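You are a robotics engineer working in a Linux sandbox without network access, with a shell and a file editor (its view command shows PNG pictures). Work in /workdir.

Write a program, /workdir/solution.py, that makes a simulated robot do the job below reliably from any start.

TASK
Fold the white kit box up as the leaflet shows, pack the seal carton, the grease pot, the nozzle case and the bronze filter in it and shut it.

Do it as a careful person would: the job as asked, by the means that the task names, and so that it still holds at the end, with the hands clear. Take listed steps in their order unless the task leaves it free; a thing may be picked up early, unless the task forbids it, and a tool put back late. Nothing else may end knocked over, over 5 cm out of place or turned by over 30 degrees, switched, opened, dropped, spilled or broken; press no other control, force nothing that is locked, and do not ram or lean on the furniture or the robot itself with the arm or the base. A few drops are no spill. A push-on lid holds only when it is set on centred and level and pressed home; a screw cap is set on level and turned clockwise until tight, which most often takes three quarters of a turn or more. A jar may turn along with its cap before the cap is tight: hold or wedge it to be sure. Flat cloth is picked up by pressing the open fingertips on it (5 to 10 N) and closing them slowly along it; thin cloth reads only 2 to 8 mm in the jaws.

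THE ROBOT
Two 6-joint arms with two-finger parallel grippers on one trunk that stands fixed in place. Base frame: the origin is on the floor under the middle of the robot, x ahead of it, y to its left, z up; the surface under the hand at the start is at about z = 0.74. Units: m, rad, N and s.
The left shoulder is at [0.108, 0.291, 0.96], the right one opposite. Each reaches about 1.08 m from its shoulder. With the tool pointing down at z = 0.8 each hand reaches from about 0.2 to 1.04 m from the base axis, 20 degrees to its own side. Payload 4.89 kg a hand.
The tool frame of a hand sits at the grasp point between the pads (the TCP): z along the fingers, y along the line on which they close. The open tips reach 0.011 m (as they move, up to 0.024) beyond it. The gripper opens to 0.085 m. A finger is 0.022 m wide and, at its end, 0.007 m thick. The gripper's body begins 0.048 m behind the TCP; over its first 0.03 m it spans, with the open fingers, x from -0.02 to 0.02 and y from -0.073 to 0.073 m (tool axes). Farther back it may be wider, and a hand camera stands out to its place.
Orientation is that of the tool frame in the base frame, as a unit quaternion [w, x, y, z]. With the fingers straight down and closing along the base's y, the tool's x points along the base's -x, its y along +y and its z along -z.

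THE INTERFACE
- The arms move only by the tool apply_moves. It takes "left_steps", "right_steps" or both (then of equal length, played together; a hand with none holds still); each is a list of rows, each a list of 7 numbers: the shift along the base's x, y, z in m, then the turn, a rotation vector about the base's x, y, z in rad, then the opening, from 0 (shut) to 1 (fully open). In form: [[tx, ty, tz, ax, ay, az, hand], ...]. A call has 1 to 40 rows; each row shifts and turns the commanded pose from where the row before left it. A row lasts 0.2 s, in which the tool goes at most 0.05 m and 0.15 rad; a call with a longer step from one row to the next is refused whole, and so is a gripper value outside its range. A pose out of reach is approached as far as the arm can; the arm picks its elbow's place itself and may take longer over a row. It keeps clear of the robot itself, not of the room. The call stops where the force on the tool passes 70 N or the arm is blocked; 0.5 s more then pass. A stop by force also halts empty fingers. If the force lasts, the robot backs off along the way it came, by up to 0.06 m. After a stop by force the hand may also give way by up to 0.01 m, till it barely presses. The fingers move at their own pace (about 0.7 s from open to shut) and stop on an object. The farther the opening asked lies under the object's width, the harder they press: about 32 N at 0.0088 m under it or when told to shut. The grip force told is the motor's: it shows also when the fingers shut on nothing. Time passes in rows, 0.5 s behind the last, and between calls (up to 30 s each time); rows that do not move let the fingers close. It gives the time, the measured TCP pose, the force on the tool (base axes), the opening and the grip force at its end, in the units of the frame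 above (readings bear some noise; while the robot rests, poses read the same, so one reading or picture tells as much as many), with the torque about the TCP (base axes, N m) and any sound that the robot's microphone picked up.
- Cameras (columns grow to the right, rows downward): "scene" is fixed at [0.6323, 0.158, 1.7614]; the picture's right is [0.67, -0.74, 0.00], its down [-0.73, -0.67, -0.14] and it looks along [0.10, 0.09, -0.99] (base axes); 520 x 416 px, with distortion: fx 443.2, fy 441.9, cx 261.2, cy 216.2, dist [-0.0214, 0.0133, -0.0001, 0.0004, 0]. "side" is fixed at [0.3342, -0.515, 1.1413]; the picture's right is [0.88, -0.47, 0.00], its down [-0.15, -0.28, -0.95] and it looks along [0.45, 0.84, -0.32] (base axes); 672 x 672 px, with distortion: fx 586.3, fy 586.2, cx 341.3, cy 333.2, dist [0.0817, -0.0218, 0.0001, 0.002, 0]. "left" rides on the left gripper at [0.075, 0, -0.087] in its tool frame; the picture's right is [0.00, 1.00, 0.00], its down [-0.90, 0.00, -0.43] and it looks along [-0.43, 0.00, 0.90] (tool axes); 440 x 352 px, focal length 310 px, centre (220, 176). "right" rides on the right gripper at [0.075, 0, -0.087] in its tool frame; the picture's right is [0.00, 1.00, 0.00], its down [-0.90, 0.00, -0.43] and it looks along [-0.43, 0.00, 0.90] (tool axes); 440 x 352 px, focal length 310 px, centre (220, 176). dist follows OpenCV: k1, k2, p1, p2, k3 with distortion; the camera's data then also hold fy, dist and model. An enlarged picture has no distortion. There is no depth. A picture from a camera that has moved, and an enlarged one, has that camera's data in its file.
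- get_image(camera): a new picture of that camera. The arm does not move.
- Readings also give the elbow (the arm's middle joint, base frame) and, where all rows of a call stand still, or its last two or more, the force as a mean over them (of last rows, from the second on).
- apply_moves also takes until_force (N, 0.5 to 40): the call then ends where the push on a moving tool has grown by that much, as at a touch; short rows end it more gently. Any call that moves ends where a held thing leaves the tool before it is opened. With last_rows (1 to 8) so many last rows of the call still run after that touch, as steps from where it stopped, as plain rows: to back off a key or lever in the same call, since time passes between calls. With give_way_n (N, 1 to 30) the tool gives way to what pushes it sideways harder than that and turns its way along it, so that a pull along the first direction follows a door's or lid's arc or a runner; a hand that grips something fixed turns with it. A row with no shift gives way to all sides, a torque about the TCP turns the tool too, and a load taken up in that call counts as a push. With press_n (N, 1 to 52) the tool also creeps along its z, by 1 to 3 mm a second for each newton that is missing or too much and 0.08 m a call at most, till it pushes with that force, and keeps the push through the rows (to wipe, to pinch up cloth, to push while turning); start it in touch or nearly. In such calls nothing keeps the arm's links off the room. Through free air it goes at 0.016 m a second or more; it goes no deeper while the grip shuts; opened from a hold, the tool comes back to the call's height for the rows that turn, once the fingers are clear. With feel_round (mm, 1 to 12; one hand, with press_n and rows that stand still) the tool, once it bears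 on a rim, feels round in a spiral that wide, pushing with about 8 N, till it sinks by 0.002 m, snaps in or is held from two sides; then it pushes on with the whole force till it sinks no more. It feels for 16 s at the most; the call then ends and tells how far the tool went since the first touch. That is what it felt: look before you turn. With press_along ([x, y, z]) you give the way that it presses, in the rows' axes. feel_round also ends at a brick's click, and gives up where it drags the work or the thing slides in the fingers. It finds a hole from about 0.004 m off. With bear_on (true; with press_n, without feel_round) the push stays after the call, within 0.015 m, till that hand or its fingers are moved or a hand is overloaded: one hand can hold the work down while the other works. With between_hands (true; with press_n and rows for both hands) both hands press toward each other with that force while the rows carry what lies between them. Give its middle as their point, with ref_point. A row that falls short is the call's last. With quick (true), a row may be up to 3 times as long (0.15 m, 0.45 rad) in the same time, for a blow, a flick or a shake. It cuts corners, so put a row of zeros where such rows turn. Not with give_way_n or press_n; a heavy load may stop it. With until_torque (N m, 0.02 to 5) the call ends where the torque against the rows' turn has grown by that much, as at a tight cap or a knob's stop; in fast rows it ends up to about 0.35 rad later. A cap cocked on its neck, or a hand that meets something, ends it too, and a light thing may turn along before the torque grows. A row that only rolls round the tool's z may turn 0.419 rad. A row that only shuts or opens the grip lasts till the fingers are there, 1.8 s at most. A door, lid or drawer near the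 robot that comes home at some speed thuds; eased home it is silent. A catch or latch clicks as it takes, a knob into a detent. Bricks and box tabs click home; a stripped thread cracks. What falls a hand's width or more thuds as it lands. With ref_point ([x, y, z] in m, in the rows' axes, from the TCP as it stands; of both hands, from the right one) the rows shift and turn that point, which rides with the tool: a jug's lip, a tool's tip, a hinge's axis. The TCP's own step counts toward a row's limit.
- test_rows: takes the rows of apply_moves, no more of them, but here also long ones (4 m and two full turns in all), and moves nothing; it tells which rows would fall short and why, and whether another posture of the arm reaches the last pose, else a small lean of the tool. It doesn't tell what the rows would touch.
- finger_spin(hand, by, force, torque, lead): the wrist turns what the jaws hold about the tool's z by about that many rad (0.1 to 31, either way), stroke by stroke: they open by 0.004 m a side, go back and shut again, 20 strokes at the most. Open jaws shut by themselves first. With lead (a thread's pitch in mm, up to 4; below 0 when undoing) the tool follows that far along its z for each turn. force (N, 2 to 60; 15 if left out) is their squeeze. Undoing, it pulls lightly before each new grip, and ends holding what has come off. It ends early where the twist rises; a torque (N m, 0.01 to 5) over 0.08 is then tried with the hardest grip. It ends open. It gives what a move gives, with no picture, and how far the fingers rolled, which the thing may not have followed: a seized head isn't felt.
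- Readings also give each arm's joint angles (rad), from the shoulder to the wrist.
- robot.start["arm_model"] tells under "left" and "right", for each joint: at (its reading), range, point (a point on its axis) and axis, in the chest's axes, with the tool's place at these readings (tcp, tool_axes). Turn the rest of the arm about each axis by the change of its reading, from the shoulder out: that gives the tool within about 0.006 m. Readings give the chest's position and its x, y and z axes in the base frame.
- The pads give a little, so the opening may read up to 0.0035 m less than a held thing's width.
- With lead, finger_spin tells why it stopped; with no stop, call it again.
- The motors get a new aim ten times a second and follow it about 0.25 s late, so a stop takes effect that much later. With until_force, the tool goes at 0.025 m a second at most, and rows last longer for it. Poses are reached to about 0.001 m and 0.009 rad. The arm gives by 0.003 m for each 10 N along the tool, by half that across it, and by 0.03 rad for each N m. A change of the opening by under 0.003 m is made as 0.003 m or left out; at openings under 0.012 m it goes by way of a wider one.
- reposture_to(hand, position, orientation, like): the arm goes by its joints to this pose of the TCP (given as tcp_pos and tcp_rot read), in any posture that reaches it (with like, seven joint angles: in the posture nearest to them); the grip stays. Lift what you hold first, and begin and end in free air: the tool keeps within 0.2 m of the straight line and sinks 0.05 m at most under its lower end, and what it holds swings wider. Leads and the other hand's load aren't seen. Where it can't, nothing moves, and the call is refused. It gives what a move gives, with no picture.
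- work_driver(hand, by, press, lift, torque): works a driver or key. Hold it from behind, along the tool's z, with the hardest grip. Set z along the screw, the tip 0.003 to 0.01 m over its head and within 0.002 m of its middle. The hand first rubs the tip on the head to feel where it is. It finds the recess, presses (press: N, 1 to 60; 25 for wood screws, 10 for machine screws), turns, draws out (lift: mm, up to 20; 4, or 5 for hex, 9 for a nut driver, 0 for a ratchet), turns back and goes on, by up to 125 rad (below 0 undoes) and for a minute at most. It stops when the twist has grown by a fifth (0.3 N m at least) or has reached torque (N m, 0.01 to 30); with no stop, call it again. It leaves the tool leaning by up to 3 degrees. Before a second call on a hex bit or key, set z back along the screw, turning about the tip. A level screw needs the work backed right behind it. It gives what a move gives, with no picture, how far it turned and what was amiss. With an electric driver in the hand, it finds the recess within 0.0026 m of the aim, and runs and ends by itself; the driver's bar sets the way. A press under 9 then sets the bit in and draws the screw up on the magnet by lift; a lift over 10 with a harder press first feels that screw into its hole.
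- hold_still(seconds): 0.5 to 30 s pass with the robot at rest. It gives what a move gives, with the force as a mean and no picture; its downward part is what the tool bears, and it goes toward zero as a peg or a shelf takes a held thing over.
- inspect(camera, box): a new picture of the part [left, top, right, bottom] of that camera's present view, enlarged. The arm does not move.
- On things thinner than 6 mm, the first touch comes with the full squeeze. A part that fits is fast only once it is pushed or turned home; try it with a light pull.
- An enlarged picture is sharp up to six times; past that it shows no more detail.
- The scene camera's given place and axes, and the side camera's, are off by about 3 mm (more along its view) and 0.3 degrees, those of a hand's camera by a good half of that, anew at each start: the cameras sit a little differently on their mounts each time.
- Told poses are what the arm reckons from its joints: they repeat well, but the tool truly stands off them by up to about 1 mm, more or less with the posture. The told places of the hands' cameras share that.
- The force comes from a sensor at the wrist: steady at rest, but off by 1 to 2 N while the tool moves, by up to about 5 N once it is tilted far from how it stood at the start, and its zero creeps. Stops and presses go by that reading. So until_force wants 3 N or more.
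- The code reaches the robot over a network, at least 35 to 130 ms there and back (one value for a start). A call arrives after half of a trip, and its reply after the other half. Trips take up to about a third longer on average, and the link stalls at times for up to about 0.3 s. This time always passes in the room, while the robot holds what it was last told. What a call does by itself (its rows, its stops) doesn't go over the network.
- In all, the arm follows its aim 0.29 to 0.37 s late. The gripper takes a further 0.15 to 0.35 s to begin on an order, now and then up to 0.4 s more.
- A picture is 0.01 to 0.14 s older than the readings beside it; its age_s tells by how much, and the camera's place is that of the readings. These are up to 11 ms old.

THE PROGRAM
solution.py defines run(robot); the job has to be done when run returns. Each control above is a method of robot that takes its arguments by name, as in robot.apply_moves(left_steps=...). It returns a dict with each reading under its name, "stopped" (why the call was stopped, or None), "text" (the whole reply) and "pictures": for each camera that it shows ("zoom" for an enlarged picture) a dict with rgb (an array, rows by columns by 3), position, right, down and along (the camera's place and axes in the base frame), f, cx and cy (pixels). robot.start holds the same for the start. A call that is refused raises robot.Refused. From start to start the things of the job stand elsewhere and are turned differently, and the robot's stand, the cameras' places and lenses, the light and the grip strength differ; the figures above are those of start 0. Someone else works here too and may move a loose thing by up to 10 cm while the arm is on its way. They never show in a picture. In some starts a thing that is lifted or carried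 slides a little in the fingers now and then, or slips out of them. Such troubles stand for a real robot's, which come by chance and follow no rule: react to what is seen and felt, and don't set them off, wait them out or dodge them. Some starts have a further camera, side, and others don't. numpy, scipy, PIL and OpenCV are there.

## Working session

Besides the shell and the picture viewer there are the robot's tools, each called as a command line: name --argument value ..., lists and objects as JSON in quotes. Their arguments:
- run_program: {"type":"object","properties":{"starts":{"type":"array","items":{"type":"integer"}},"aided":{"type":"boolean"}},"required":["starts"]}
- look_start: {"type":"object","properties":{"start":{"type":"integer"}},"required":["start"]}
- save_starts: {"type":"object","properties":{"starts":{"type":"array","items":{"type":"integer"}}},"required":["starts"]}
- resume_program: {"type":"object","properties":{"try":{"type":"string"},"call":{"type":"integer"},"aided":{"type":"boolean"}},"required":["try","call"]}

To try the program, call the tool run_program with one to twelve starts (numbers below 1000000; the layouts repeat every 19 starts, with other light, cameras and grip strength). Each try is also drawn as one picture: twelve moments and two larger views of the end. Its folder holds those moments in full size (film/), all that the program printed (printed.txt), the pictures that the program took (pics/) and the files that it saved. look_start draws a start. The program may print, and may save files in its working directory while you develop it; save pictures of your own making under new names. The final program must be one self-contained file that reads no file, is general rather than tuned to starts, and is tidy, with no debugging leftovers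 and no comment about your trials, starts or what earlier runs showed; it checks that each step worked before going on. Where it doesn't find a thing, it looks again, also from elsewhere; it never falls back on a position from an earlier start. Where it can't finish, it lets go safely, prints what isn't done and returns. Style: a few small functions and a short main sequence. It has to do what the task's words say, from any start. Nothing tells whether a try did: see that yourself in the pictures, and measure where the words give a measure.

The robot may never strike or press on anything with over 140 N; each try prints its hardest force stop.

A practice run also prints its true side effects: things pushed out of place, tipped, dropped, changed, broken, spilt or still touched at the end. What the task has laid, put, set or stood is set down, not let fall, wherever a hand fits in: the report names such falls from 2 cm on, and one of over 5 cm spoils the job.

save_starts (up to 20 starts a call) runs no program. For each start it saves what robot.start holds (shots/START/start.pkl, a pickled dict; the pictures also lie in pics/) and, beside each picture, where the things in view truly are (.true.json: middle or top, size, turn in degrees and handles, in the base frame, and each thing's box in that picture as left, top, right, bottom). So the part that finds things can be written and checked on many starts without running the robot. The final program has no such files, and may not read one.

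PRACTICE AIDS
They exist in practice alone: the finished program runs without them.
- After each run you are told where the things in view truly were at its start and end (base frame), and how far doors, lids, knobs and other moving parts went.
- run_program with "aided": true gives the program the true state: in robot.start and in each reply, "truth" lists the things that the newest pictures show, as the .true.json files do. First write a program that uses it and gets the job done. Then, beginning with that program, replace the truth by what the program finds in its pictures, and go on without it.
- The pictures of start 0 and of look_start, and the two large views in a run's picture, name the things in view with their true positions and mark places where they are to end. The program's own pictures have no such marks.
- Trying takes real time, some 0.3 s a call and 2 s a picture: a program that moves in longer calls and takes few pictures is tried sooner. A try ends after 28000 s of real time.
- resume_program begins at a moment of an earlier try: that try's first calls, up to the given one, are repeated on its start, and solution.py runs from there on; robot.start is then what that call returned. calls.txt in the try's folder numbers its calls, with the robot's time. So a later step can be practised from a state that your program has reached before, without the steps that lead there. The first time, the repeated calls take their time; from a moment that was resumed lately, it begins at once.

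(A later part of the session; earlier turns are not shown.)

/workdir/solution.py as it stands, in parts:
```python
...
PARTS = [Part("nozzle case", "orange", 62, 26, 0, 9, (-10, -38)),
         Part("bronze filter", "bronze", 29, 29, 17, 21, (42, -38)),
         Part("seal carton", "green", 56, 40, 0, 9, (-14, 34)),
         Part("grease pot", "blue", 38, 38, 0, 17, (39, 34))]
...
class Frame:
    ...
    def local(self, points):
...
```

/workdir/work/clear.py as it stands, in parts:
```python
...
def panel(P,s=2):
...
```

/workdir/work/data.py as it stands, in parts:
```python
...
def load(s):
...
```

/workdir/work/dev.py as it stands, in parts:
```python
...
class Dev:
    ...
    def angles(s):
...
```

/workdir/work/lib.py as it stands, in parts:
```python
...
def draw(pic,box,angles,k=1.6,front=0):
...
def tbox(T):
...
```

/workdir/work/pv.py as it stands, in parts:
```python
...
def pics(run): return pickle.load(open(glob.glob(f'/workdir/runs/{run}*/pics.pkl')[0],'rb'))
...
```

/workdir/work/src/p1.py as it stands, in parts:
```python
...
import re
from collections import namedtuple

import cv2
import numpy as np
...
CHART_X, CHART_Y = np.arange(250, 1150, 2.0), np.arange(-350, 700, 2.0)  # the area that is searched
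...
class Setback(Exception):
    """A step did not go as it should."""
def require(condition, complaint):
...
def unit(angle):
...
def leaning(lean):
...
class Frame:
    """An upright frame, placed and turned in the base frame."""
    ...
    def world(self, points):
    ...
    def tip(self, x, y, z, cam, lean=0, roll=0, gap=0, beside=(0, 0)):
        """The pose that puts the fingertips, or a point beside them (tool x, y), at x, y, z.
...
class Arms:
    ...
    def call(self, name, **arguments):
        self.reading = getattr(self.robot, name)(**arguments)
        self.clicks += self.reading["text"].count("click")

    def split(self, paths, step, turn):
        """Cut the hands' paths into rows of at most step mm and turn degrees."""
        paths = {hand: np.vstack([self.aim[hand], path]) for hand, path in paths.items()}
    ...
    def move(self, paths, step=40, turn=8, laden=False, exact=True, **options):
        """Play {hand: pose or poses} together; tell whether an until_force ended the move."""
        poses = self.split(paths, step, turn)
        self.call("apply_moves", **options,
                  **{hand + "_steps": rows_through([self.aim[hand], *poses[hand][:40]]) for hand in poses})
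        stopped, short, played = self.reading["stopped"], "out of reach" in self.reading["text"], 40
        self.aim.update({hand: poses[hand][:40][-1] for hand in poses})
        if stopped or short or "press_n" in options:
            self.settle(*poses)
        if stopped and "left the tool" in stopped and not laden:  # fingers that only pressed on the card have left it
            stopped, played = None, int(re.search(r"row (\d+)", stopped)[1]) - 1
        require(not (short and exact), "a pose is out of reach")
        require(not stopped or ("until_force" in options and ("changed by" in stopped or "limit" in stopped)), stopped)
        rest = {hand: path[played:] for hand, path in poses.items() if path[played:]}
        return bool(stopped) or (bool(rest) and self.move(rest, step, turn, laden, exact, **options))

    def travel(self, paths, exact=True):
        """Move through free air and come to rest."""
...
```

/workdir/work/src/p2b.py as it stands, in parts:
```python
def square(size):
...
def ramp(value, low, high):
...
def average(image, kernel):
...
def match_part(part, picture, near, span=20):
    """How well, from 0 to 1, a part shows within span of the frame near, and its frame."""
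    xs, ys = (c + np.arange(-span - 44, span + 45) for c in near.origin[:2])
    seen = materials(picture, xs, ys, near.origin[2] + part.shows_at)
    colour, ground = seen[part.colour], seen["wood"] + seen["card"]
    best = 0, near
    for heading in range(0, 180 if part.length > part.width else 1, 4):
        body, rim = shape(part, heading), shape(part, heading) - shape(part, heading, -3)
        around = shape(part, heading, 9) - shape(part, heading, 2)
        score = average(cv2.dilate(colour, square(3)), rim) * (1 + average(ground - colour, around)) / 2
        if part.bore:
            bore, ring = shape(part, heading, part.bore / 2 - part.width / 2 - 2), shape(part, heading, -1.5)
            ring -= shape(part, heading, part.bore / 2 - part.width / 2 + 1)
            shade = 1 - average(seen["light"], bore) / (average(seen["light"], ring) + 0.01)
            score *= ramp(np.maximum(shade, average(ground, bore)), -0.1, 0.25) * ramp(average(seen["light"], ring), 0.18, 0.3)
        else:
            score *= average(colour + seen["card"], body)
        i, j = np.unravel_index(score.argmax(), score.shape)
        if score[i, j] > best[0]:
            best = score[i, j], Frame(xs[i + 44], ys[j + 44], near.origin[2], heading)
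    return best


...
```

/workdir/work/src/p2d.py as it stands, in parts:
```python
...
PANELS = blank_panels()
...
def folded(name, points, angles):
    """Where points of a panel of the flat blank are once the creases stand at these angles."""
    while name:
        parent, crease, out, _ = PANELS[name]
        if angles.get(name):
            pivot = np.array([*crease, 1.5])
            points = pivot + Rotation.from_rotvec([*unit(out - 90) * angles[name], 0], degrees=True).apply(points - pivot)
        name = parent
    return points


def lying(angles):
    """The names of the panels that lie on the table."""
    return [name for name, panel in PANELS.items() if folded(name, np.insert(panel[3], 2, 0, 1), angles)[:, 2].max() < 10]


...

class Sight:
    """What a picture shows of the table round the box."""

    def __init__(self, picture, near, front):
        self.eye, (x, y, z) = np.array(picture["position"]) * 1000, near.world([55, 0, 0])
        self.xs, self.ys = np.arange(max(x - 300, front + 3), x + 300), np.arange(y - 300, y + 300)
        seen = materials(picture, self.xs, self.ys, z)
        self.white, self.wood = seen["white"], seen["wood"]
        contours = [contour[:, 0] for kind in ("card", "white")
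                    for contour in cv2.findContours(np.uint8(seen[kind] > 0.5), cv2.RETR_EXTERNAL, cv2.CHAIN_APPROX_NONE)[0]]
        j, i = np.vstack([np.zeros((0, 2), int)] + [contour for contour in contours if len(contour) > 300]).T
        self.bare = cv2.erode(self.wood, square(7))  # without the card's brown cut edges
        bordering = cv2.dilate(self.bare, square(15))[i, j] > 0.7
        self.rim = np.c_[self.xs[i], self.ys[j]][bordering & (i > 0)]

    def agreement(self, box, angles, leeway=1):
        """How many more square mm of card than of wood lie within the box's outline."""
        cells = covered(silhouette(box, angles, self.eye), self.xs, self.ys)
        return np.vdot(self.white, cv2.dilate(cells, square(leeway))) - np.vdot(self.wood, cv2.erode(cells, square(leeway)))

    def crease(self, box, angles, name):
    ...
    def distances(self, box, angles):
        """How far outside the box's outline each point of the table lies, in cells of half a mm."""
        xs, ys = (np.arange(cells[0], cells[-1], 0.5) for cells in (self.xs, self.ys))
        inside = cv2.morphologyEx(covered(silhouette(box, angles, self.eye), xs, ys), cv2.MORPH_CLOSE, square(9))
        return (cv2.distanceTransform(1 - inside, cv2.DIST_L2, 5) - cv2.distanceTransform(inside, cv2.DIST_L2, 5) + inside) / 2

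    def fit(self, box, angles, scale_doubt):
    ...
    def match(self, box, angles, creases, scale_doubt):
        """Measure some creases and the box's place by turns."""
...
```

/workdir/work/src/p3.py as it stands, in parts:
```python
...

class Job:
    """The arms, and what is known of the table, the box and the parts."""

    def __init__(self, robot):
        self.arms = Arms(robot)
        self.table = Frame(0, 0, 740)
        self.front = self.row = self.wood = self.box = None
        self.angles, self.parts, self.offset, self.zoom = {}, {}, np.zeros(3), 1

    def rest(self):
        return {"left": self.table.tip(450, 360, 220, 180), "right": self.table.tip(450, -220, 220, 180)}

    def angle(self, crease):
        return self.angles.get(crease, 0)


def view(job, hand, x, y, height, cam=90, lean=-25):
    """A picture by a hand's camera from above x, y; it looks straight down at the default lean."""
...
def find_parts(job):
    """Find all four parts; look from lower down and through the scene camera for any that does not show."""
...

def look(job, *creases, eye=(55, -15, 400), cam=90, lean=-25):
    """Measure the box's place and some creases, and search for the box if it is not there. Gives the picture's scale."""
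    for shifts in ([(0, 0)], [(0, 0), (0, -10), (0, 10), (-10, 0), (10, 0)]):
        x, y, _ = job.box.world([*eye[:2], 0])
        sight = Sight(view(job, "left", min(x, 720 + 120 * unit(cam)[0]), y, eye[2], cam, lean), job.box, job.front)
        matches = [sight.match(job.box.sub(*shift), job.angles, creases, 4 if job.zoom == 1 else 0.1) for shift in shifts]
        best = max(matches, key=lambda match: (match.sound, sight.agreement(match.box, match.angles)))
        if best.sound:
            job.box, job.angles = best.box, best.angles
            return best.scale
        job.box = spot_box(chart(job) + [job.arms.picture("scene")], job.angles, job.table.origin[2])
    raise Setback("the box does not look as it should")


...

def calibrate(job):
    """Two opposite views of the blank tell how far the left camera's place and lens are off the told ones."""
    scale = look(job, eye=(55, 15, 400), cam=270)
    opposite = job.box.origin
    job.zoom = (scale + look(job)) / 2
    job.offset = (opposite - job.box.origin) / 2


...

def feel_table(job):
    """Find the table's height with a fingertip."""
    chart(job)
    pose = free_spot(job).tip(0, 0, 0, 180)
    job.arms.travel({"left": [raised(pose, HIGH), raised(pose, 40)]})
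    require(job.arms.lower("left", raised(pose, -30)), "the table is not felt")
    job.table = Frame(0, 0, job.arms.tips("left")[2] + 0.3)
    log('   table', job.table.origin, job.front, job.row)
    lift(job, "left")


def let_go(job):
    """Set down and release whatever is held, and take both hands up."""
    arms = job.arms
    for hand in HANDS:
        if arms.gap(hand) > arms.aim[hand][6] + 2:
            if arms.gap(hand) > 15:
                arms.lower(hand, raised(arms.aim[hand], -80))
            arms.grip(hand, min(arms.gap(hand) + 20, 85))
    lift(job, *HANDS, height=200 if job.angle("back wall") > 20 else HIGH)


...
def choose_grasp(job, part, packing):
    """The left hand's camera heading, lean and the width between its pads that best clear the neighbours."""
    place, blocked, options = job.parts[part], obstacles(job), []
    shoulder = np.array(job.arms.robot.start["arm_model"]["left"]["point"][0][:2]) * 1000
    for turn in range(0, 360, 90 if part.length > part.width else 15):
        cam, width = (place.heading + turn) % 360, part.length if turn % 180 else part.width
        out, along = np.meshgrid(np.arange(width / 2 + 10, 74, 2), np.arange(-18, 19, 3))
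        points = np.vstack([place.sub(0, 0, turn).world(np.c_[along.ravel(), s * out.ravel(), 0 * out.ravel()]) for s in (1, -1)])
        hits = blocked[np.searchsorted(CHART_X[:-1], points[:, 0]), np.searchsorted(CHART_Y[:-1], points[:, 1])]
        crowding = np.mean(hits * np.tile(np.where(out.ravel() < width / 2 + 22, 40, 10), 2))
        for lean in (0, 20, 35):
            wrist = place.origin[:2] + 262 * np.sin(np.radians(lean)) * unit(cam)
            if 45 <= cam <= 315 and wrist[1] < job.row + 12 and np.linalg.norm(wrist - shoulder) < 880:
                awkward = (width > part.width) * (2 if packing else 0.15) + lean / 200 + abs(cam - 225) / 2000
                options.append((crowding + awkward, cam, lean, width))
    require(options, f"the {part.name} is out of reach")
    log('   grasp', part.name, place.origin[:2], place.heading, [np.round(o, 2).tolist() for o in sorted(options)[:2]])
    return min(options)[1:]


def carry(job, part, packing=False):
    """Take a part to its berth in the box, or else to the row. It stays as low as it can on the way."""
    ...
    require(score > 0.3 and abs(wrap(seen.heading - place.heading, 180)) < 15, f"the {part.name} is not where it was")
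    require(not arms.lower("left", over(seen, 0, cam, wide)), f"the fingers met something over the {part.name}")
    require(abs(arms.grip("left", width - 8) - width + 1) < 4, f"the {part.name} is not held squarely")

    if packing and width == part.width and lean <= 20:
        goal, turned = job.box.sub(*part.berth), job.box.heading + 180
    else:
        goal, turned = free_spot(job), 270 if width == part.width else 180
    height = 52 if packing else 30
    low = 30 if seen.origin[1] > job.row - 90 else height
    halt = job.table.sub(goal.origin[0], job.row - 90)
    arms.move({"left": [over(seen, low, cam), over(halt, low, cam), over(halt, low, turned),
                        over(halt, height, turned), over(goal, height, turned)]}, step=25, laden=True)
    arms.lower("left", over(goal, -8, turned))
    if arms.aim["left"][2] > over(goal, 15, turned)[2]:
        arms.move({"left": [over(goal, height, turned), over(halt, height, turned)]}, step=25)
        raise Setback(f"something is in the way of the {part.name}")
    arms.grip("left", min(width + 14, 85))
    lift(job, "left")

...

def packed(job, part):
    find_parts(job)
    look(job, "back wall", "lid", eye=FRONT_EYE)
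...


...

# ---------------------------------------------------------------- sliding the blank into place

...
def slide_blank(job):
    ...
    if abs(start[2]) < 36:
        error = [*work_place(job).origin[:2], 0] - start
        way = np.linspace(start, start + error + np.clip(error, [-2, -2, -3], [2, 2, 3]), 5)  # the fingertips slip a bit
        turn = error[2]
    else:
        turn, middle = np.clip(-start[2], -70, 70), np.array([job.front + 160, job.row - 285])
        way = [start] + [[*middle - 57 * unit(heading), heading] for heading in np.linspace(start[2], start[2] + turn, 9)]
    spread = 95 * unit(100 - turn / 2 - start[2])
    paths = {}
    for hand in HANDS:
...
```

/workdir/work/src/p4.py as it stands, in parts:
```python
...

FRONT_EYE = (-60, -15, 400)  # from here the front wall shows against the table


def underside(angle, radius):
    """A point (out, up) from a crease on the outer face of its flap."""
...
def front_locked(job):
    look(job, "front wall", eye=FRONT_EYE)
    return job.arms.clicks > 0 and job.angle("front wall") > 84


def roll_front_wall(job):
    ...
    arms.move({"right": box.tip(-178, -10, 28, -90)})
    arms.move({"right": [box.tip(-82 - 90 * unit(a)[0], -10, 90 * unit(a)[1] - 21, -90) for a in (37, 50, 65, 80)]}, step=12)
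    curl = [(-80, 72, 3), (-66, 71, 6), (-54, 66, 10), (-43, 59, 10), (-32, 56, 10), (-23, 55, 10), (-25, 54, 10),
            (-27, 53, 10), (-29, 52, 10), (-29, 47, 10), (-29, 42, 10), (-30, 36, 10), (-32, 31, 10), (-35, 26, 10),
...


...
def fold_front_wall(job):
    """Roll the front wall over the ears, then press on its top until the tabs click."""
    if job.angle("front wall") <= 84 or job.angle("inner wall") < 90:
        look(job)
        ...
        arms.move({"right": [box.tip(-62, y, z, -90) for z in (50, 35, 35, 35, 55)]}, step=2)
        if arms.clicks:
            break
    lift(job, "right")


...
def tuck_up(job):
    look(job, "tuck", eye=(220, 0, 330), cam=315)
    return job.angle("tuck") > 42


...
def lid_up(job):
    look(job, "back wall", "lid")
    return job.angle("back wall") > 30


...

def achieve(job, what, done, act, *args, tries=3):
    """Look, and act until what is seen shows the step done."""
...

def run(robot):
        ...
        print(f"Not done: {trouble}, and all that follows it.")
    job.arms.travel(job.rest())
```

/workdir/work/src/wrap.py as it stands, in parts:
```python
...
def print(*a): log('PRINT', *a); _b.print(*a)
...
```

```bash
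cd /workdir/work; cat > t1.py <<'E'
exec(open('lib.py').read())
log=print
import pickle,glob
R=pickle.load(open('ev.pkl','rb'))
print([(r[0][-2:],r[3][5],round(r[3][2],1)) for r in R if r[1]==9]); print([(r[0][-2:],r[3][5],round(r[3][2],1)) for r in R if r[1]==15])
ims=[]
for run,idx in ((min((r for r in R if r[1]==9),key=lambda r:r[3][5])[0],9),(min((r for r in R if r[1]==10),key=lambda r:r[3][2])[0],10),(max((r for r in R if r[1]==15),key=lambda r:r[3][5])[0],15)):
    run='0'+run
    fn=sorted(glob.glob(f'/workdir/runs/{run}/state_*.pkl'),key=lambda s:int(s.split('_')[-1][:-4]))[idx]
    o,f,r,b,a,off,z=pickle.load(open(fn,'rb')); q=[q for q in pics(run) if q[0]==int(fn.split('_')[-1][:-4])][0]
    p=dict(q[3]); c=np.degrees(np.arctan2(p['right'][1],p['right'][0]))+90; p['position']=p['position']+Frame(0,0,0,c-90).world(off)/1000; p['f']/=z
    tb=tbox(q[4]); a={**a,'tuck':54 if idx<15 else 90}
    if idx==10: a.update({'back wall':39,'lid':4})
    ims+=[draw(p,Frame(*tb.origin[:2],o[2],tb.heading),a,1.5,f)]
cv2.imwrite('a.png',np.hstack(ims)[:620,:,::-1])
E
python3 t1.py
```

```text
[('26', 47, np.float64(-2.4)), ('35', 43, np.float64(-3.0)), ('20', 48, np.float64(-3.0)), ('21', 49, np.float64(-2.9)), ('24', 54, np.float64(-3.0)), ('29', 43, np.float64(-3.1)), ('23', 50, np.float64(-2.7)), ('27', 50, np.float64(-3.6)), ('28', 55, np.float64(-3.2)), ('31', 48, np.float64(-3.2)), ('33', 38, np.float64(-3.5)), ('34', 38, np.float64(-3.3))]
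[('26', 89, np.float64(2.7)), ('35', 88, np.float64(1.1)), ('20', 96, np.float64(0.9)), ('21', 89, np.float64(1.2)), ('24', 90, np.float64(0.4)), ('29', 89, np.float64(2.2)), ('23', 88, np.float64(0.7)), ('27', 105, np.float64(2.6)), ('28', 89, np.float64(1.4)), ('31', 88, np.float64(1.3)), ('33', 105, np.float64(2.8)), ('34', 88, np.float64(1.5))]
```

View /workdir/work/a.png

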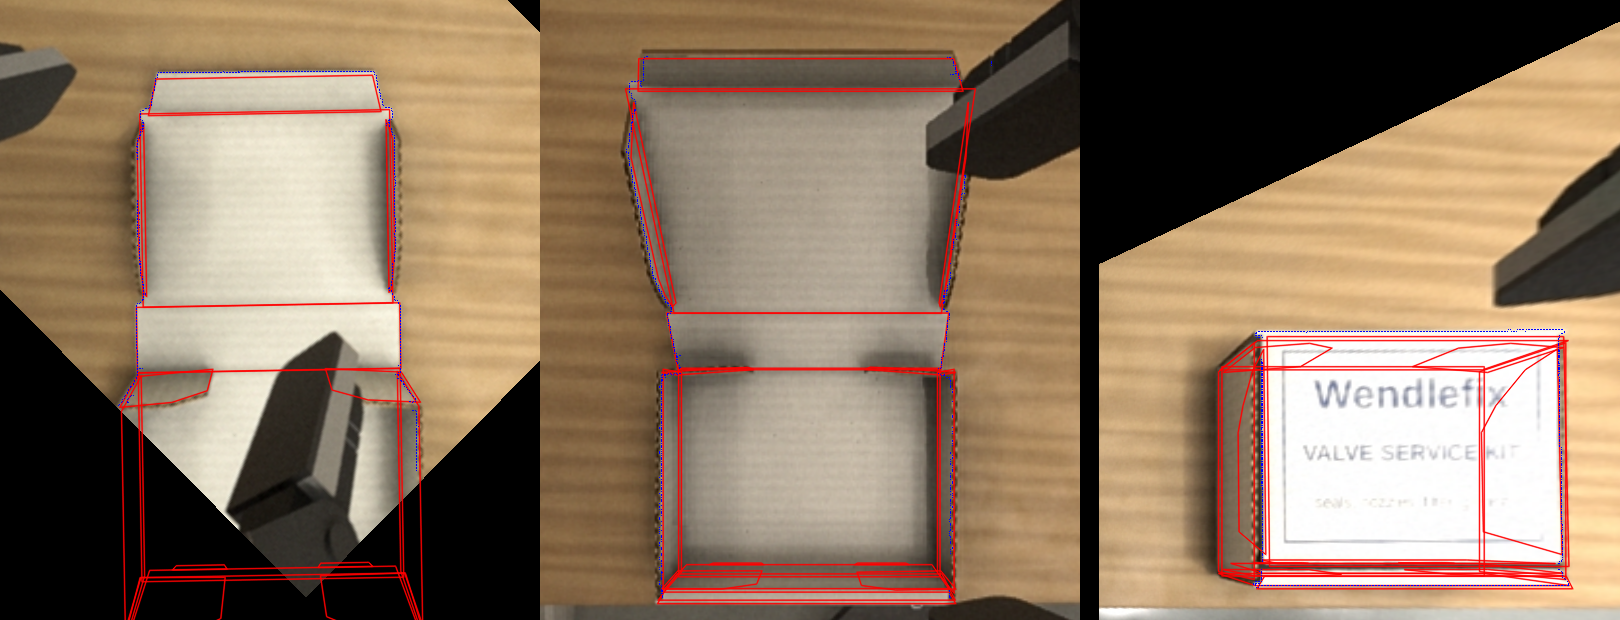

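```bash
cd /workdir/work; grep -ho "heard.*" ../runs/06[2-7]*/log.txt | sort | uniq -c; W=110 ./lg 067_start28 "== fold the left wing" 30 | grep "peel\|PRINT" | sed 's/push<peel<fold_wing//'; cat > pk.py <<'E'
import re,sys,glob
for pat in sys.argv[1:]:
  for f in sorted(glob.glob(f'/workdir/runs/{pat}*/log.txt')):
    cur=[]
    for l in open(f):
        if 'peel<fold_wing' in l:
            m=re.search(r'[LR]\((\S+) (\S+) (\S+)\)F\((\S+) (\S+) (\S+)\)',l); a=re.search(r'[LR]W=(\S+)',l)
            cur.append('%.0f'%abs(float(m[5]))+('@'+a[1] if a else ''))
        elif cur: print(f.split('/')[-2][-2:],' '.join(cur[2:])); cur=[]
E
python3 pk.py 067
```

```text
     13 heard: click, click
295 704s  L(168 133 19.9)F(-0 0 0)g0 | 
296 707s lower<peel<fold_wing L(168 133 -0.5)F(1 1 2)g0 |  STOP:touch
297 709s  L(168 123 -0.4)F(-0 4 2)g0 | 
298 710s  L(168 121 -0.6)F(-2 15 3)g0 | 
299 711s  L(168 121 -0.6)F(-1 16 3)g0 | 
300 712s  L(168 121 -0.4)F(0 17 3)g0 | 
301 712s  L(167 121 -0.3)F(1 18 0)g0 | box=(532,163,0,t0)
302 713s  L(167 120 0.5)F(-0 16 1)g0 | LW=2
303 714s  L(167 120 3.5)F(-0 17 0)g0 | LW=6
304 715s  L(167 120 6.9)F(0 16 0)g0 | LW=12
305 716s  L(167 111 11.5)F(-0 0 0)g0 | LW=-0
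PRINT Trouble (fold the left wing up): the flap slipped off the fingers.
315 737s  L(166 133 20.9)F(-0 1 1)g0 | 
316 740s lower<peel<fold_wing L(166 132 -0.3)F(0 1 2)g0 |  STOP:touch
317 742s  L(166 122 -0.5)F(-1 3 2)g0 | 
318 743s  L(166 121 -0.8)F(-0 12 2)g0 | 
319 744s  L(167 120 -0.5)F(-0 17 2)g0 | 
320 745s  L(167 120 -0.5)F(-0 17 2)g0 | 
321 746s  L(167 121 1.1)F(2 16 0)g0 | LW=2 box=(531,162,0,t0)
322 746s  L(167 120 3.0)F(-1 16 0)g0 | LW=6
323 748s  L(167 120 6.4)F(1 16 0)g0 | LW=11
324 749s  L(167 118 10.7)F(1 16 0)g0 | LW=19
325 750s  L(167 116 15.3)F(-0 15 2)g0 | LW=28
23 2 11 15 16 16 15@1 15@5 15@10 17@17 16@29 15@39 12@52 1@23
23 5@0 14 16 16 16@2 16@6 15@14 16@23 14@32 12@43 9@56 1@25
27 10 15 16 18 17 16 16@5 17@10 16@18 16@30 14@43 12@55 0@24
27 2 10 16 18 18 18@3 17@7 16@12 17@20 17@30 15@40 13@52 0@23
28 4 12 16 15 14 14@4 15@11 15@18 14@28 13@41 10@53 1@23
28 4 15 16 17 18 16@2 17@6 16@12 0@-0
28 3 12 17 17 16@2 16@6 16@11 16@19 15@28 14@38 13@49 0@20
31 4 13 15 17 16 15 16@4 14@9 17@16 16@26 15@39 14@50 1@21
31 8 15 18 17@1 17@3 17@7 17@13 16@21 15@31 13@43 11@55 1@24
33 6 13 16 14 14@1 15@5 14@10 15@17 14@28 0@12 0 0
33 14 17 17@14 14@16 12@22 12@27 9@36 6@46 4@44 1@24 1
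33 4 15 18 16 16@3 17@6 17@12 16@20 16@30 14@41 12@54 0@24
34 2 13 15 17 16 15@1 15@4 17@11 16@18 16@28 14@40 13@52 0@23
34 3 10 16 17 17 16@2 16@6 16@12 16@19 16@29 14@39 12@50 0@22
```

```bash
cd /workdir/work; python3 - <<'E'
def sub(fn,*pairs):
    p=open('src/'+fn).read()
    for a,b in pairs:
        assert p.count(a)==1,(fn,a,p.count(a))
        p=p.replace(a,b)
    open('src/'+fn,'w').write(p)
sub('p1.py',
 ("from collections import namedtuple\n","from collections import namedtuple\nfrom contextlib import suppress\n"),
 ("        self.reading = getattr(self.robot, name)(**arguments)\n","""        try:
            self.reading = getattr(self.robot, name)(**arguments)
        except self.robot.Refused as refusal:
            raise Setback(refusal) from refusal
"""),
 ("""        require(not stopped or ("until_force" in options and ("changed by" in stopped or "limit" in stopped)), stopped)
""","""        touched = bool(stopped) and "until_force" in options and ("changed by" in stopped or "limit" in stopped)
        require(touched or not stopped, stopped)
"""),
 ("return bool(stopped) or (bool(rest)","return touched or (bool(rest)"),
 ('if stopped and "left the tool" in stopped and not laden:  # fingers that only pressed on the card have left it','if stopped and "left the tool" in stopped and not laden:  # the fingers have only come off the card'),
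)
sub('p2b.py',
 ("""            score *= ramp(np.maximum(shade, average(ground, bore)), -0.1, 0.25) * ramp(average(seen["light"], ring), 0.18, 0.3)
""","""            score *= ramp(np.maximum(shade, average(ground, bore)), -0.1, 0.25) * ramp(shine, 0.18, 0.3)
"""),
 ("""            shade = 1 - average(seen["light"], bore) / (average(seen["light"], ring) + 0.01)
""","""            shine = average(seen["light"], ring)
            shade = 1 - average(seen["light"], bore) / (shine + 0.01)
"""),
)
sub('p2d.py',
 ("""            points = pivot + Rotation.from_rotvec([*unit(out - 90) * angles[name], 0], degrees=True).apply(points - pivot)
""","""            points = pivot + leaning(-unit(out) * angles[name]).apply(points - pivot)
"""),
 ("""    return [name for name, panel in PANELS.items() if folded(name, np.insert(panel[3], 2, 0, 1), angles)[:, 2].max() < 10]
""","""    return [name for name, (_, _, _, corners) in PANELS.items()
            if folded(name, np.insert(corners, 2, 0, axis=1), angles)[:, 2].max() < 10]
"""),
 ("""        contours = [contour[:, 0] for kind in ("card", "white")
                    for contour in cv2.findContours(np.uint8(seen[kind] > 0.5), cv2.RETR_EXTERNAL, cv2.CHAIN_APPROX_NONE)[0]]
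        j, i = np.vstack([np.zeros((0, 2), int)] + [contour for contour in contours if len(contour) > 300]).T
""","""        j, i = np.vstack([border(seen["card"]), border(seen["white"])]).T
"""),
 ("class Sight:",'''def border(material):
    """The cells (column, row) round the large patches of a material."""
    contours = cv2.findContours(np.uint8(material > 0.5), cv2.RETR_EXTERNAL, cv2.CHAIN_APPROX_NONE)[0]
    return np.vstack([np.zeros((0, 2), int)] + [contour[:, 0] for contour in contours if len(contour) > 300])


class Sight:'''),
 ("""        return np.vdot(self.white, cv2.dilate(cells, square(leeway))) - np.vdot(self.wood, cv2.erode(cells, square(leeway)))
""","""        wide, narrow = cv2.dilate(cells, square(leeway)), cv2.erode(cells, square(leeway))
        return np.vdot(self.white, wide) - np.vdot(self.wood, narrow)
"""),
 ("""        return (cv2.distanceTransform(1 - inside, cv2.DIST_L2, 5) - cv2.distanceTransform(inside, cv2.DIST_L2, 5) + inside) / 2
""","""        beyond, within = (cv2.distanceTransform(cells, cv2.DIST_L2, 5) for cells in (1 - inside, inside))
        return (beyond - within + inside) / 2
"""),
)
sub('p3.py',
 ('''    """Measure the box's place and some creases, and search for the box if it is not there. Gives the picture's scale."""''',
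  '''    """Measure the box's place and some creases, searching for the box if need be. Gives the picture's scale."""'''),
 ("""        sight = Sight(view(job, "left", min(x, 720 + 120 * unit(cam)[0]), y, eye[2], cam, lean), job.box, job.front)
        matches = [sight.match(job.box.sub(*shift), job.angles, creases, 4 if job.zoom == 1 else 0.1) for shift in shifts]
""","""        sight = Sight(view(job, "left", min(x, 720 + 120 * unit(cam)[0]), y, eye[2], cam, lean), job.box, job.front)
        scale_doubt = 4 if job.zoom == 1 else 0.1
        matches = [sight.match(job.box.sub(*shift), job.angles, creases, scale_doubt) for shift in shifts]
"""),
 ("""        points = np.vstack([place.sub(0, 0, turn).world(np.c_[along.ravel(), s * out.ravel(), 0 * out.ravel()]) for s in (1, -1)])
        hits = blocked[np.searchsorted(CHART_X[:-1], points[:, 0]), np.searchsorted(CHART_Y[:-1], points[:, 1])]
        crowding = np.mean(hits * np.tile(np.where(out.ravel() < width / 2 + 22, 40, 10), 2))
""","""        out, along = np.r_[out, -out].ravel(), np.r_[along, along].ravel()
        x, y, _ = place.sub(0, 0, turn).world(np.c_[along, out, 0 * out]).T
        hits = blocked[np.searchsorted(CHART_X[:-1], x), np.searchsorted(CHART_Y[:-1], y)]
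        crowding = np.mean(hits * np.where(abs(out) < width / 2 + 22, 40, 10))
"""),
 ("""    height = 52 if packing else 30
    low = 30 if seen.origin[1] > job.row - 90 else height
    halt = job.table.sub(goal.origin[0], job.row - 90)
""","""    halt = job.table.sub(goal.origin[0], min(job.box.origin[1] + 150, job.row - 90))
    height = 52 if packing else 30
    low = 30 if seen.origin[1] > halt.origin[1] else height
"""),
 ("""        way = [start] + [[*middle - 57 * unit(heading), heading] for heading in np.linspace(start[2], start[2] + turn, 9)]
""","""        way = [start] + [[*middle - 57 * unit(heading), heading] for heading in start[2] + np.linspace(0, turn, 9)]
"""),
 ("np.clip(error, [-2, -2, -3], [2, 2, 3]), 5)  # the fingertips slip a bit\n        turn = error[2]\n","overshoot, 5)\n"),
 ("        way = np.linspace(start, start + error + overshoot, 5)\n","        overshoot = np.clip(error, [-2, -2, -3], [2, 2, 3])  # the fingertips slip a little\n        turn, way = error[2], np.linspace(start, start + error + overshoot, 5)\n"),
)
sub('p4.py',
 ('job.angle("front wall") > 84','job.angle("front wall") > 80'),
 ('job.angle("front wall") <= 84','job.angle("front wall") <= 80'),
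 ('job.angle("tuck") > 42','job.angle("tuck") > 32'),
 ('job.angle("back wall") > 30','job.angle("back wall") > 25'),
 ("        if arms.clicks:\n","        if arms.clicks > 1:\n"),
 ("*args, tries=3):","*args, tries=4):"),
 ("            let_go(job)\n","            with suppress(Setback):\n                let_go(job)\n"),
 ("        feel_table(job)\n","        achieve(job, \"find the table\", table_known, feel_table)\n"),
 ("        calibrate(job)\n","        achieve(job, \"calibrate the camera\", calibrated, calibrate)\n"),
 ("    job.arms.travel(job.rest())\n","    with suppress(Setback):\n        job.arms.travel(job.rest())\n"),
 ("""    arms.move({"right": [box.tip(-82 - 90 * unit(a)[0], -10, 90 * unit(a)[1] - 21, -90) for a in (37, 50, 65, 80)]}, step=12)
""","""    arms.move({"right": [box.tip(x, -10, z, -90) for x, z in ((-154, 33), (-140, 48), (-120, 61), (-98, 68))]}, step=12)
"""),
)
sub('p3.py',
 ('def feel_table(job):','def table_known(job):\n    return job.table is not ROUGH_TABLE\n\n\ndef feel_table(job):'),
 ('self.table = Frame(0, 0, 740)','self.table = ROUGH_TABLE'),
 ('class Job:','ROUGH_TABLE = Frame(0, 0, 740)\nFRONT_EYE = (-60, -15, 400)  # from here the front wall shows against the table\n\n\nclass Job:'),
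 ('def calibrate(job):','def calibrated(job):\n    return job.zoom != 1\n\n\ndef calibrate(job):'),
 ('def look(job, *creases, eye=(55, -15, 400), cam=90, lean=-25):','def look(job, *creases, eye=(55, -15, 400), cam=90, lean=-25):'),
)
sub('p4.py',('FRONT_EYE = (-60, -15, 400)  # from here the front wall shows against the table\n\n\n',''))
E
cat > fin.sh <<'E'
#!/bin/bash
cd /workdir/work/src; cat p1.py p2a.py p2b.py p2d.py p3.py p4.py | grep -v "^ *log(" | python3 -c "import sys;print(sys.stdin.read().rstrip())" > /workdir/solution.py
python3 -m py_compile /workdir/solution.py; python3 -m pyflakes /workdir/solution.py 2>/dev/null; rm -rf /workdir/__pycache__; awk 'length>120{print FILENAME": "FNR": "length}' /workdir/solution.py; wc -l /workdir/solution.py
E
chmod +x fin.sh; ./fin.sh; python3 - <<'E'
exec(open('/workdir/solution.py').read())
print(leaning(-unit(37)*20).as_rotvec(degrees=True),unit(37-90)*20)
E
sed -n '/^def achieve/,$p' ../solution.py; grep -n "#" ../solution.py | grep -v "\-\-\-\-"
```

```text
1022 /workdir/solution.py
[ 12.03630046 -15.9727102    0.        ] [ 12.03630046 -15.9727102 ]
def achieve(job, what, done, act, *args, tries=4):
    """Look, and act until what is seen shows the step done."""
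    for tries_left in range(tries, -1, -1):
        try:
            if done(job, *args):
                return
            if tries_left:
                act(job, *args)
        except Setback as trouble:
            print(f"Trouble ({what}): {trouble}.")
            with suppress(Setback):
                let_go(job)
    raise Setback(what)


def run(robot):
    job = Job(robot)
    try:
        achieve(job, "find the table", table_known, feel_table)
        achieve(job, "set the parts aside", parts_aside, set_a_part_aside, tries=9)
        achieve(job, "slide the blank into place", blank_in_place, slide_blank, tries=10)
        achieve(job, "calibrate the camera", calibrated, calibrate)
        for hand in ("right", "left"):
            achieve(job, f"fold the {hand} side up", side_up, fold_side, hand)
        for hand in ("right", "left"):
            achieve(job, f"fold the {hand} ears in", ears_in, fold_ears, hand)
        achieve(job, "lock the front wall", front_locked, fold_front_wall)
        for hand in ("right", "left"):
            achieve(job, f"fold the {hand} wing up", wing_up, fold_wing, hand)
        achieve(job, "fold the tuck up", tuck_up, fold_tuck)
        achieve(job, "raise the lid", lid_up, raise_lid)
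        for part in PARTS:
            achieve(job, f"pack the {part.name}", packed, pack, part, tries=5)
        achieve(job, "shut the lid", lid_shut, shut_lid)
        print("The box is folded, packed and shut.")
    except Setback as trouble:
        print(f"Not done: {trouble}, and all that follows it.")
    with suppress(Setback):
        job.arms.travel(job.rest())
19:HIGH = 120  # fingertips at this height clear the bottles and the box's walls
20:WOOD = np.float32([190, 155, 108])  # pictures are balanced so that the table has this colour
21:CHART_X, CHART_Y = np.arange(250, 1150, 2.0), np.arange(-350, 700, 2.0)  # the area that is searched
23:# shows_at: the height of the part's colour; berth: its place in the box
161:        if stopped and "left the tool" in stopped and not laden:  # the fingers have only come off the card
372:        self.bare = cv2.erode(self.wood, square(7))  # without the card's brown cut edges
405:        def misfit(v):  # v: shift, turn, blur of the rim, scale error in %
448:FRONT_EYE = (-60, -15, 400)  # from here the front wall shows against the table
486:    job.row = min(CHART_Y[job.wood.sum(axis=0) > 60][-1] - 170, 470)  # farther out, the forearm would meet a wall
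694:        overshoot = np.clip(error, [-2, -2, -3], [2, 2, 3])  # the fingertips slip a little
748:    if edge > length - 7 or overhang:  # else the flap was off the table alreadygrep: warning: stray \ before -
grep: warning: stray \ before -
grep: warning: stray \ before -
```

```bash
cd /workdir/work; python3 - <<'E'
p=open('src/p3.py').read()
old=p[p.index('def packed(job, part):'):p.index('# ---------------------------------------------------------------- sliding')]
p=p.replace(old,'''def parts_to_pack(job):
    return [part for part in PARTS if np.linalg.norm(job.box.local(job.parts[part].origin)[:2] - part.berth) > 12]


def parts_packed(job):
    find_parts(job)
    look(job, "back wall", "lid", eye=FRONT_EYE)
    return not parts_to_pack(job)


def pack_a_part(job):
    carry(job, parts_to_pack(job)[0], packing=True)


''')
open('src/p3.py','w').write(p)
p=open('src/p4.py').read()
p=p.replace('''        for part in PARTS:
            achieve(job, f"pack the {part.name}", packed, pack, part, tries=5)
''','''        achieve(job, "pack the parts", parts_packed, pack_a_part, tries=12)
''')
open('src/p4.py','w').write(p)
E
./fin.sh; cp ../solution.py snap/final_1.py; cp -r src snap/src_f1
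```

```text
1025 /workdir/solution.py
```

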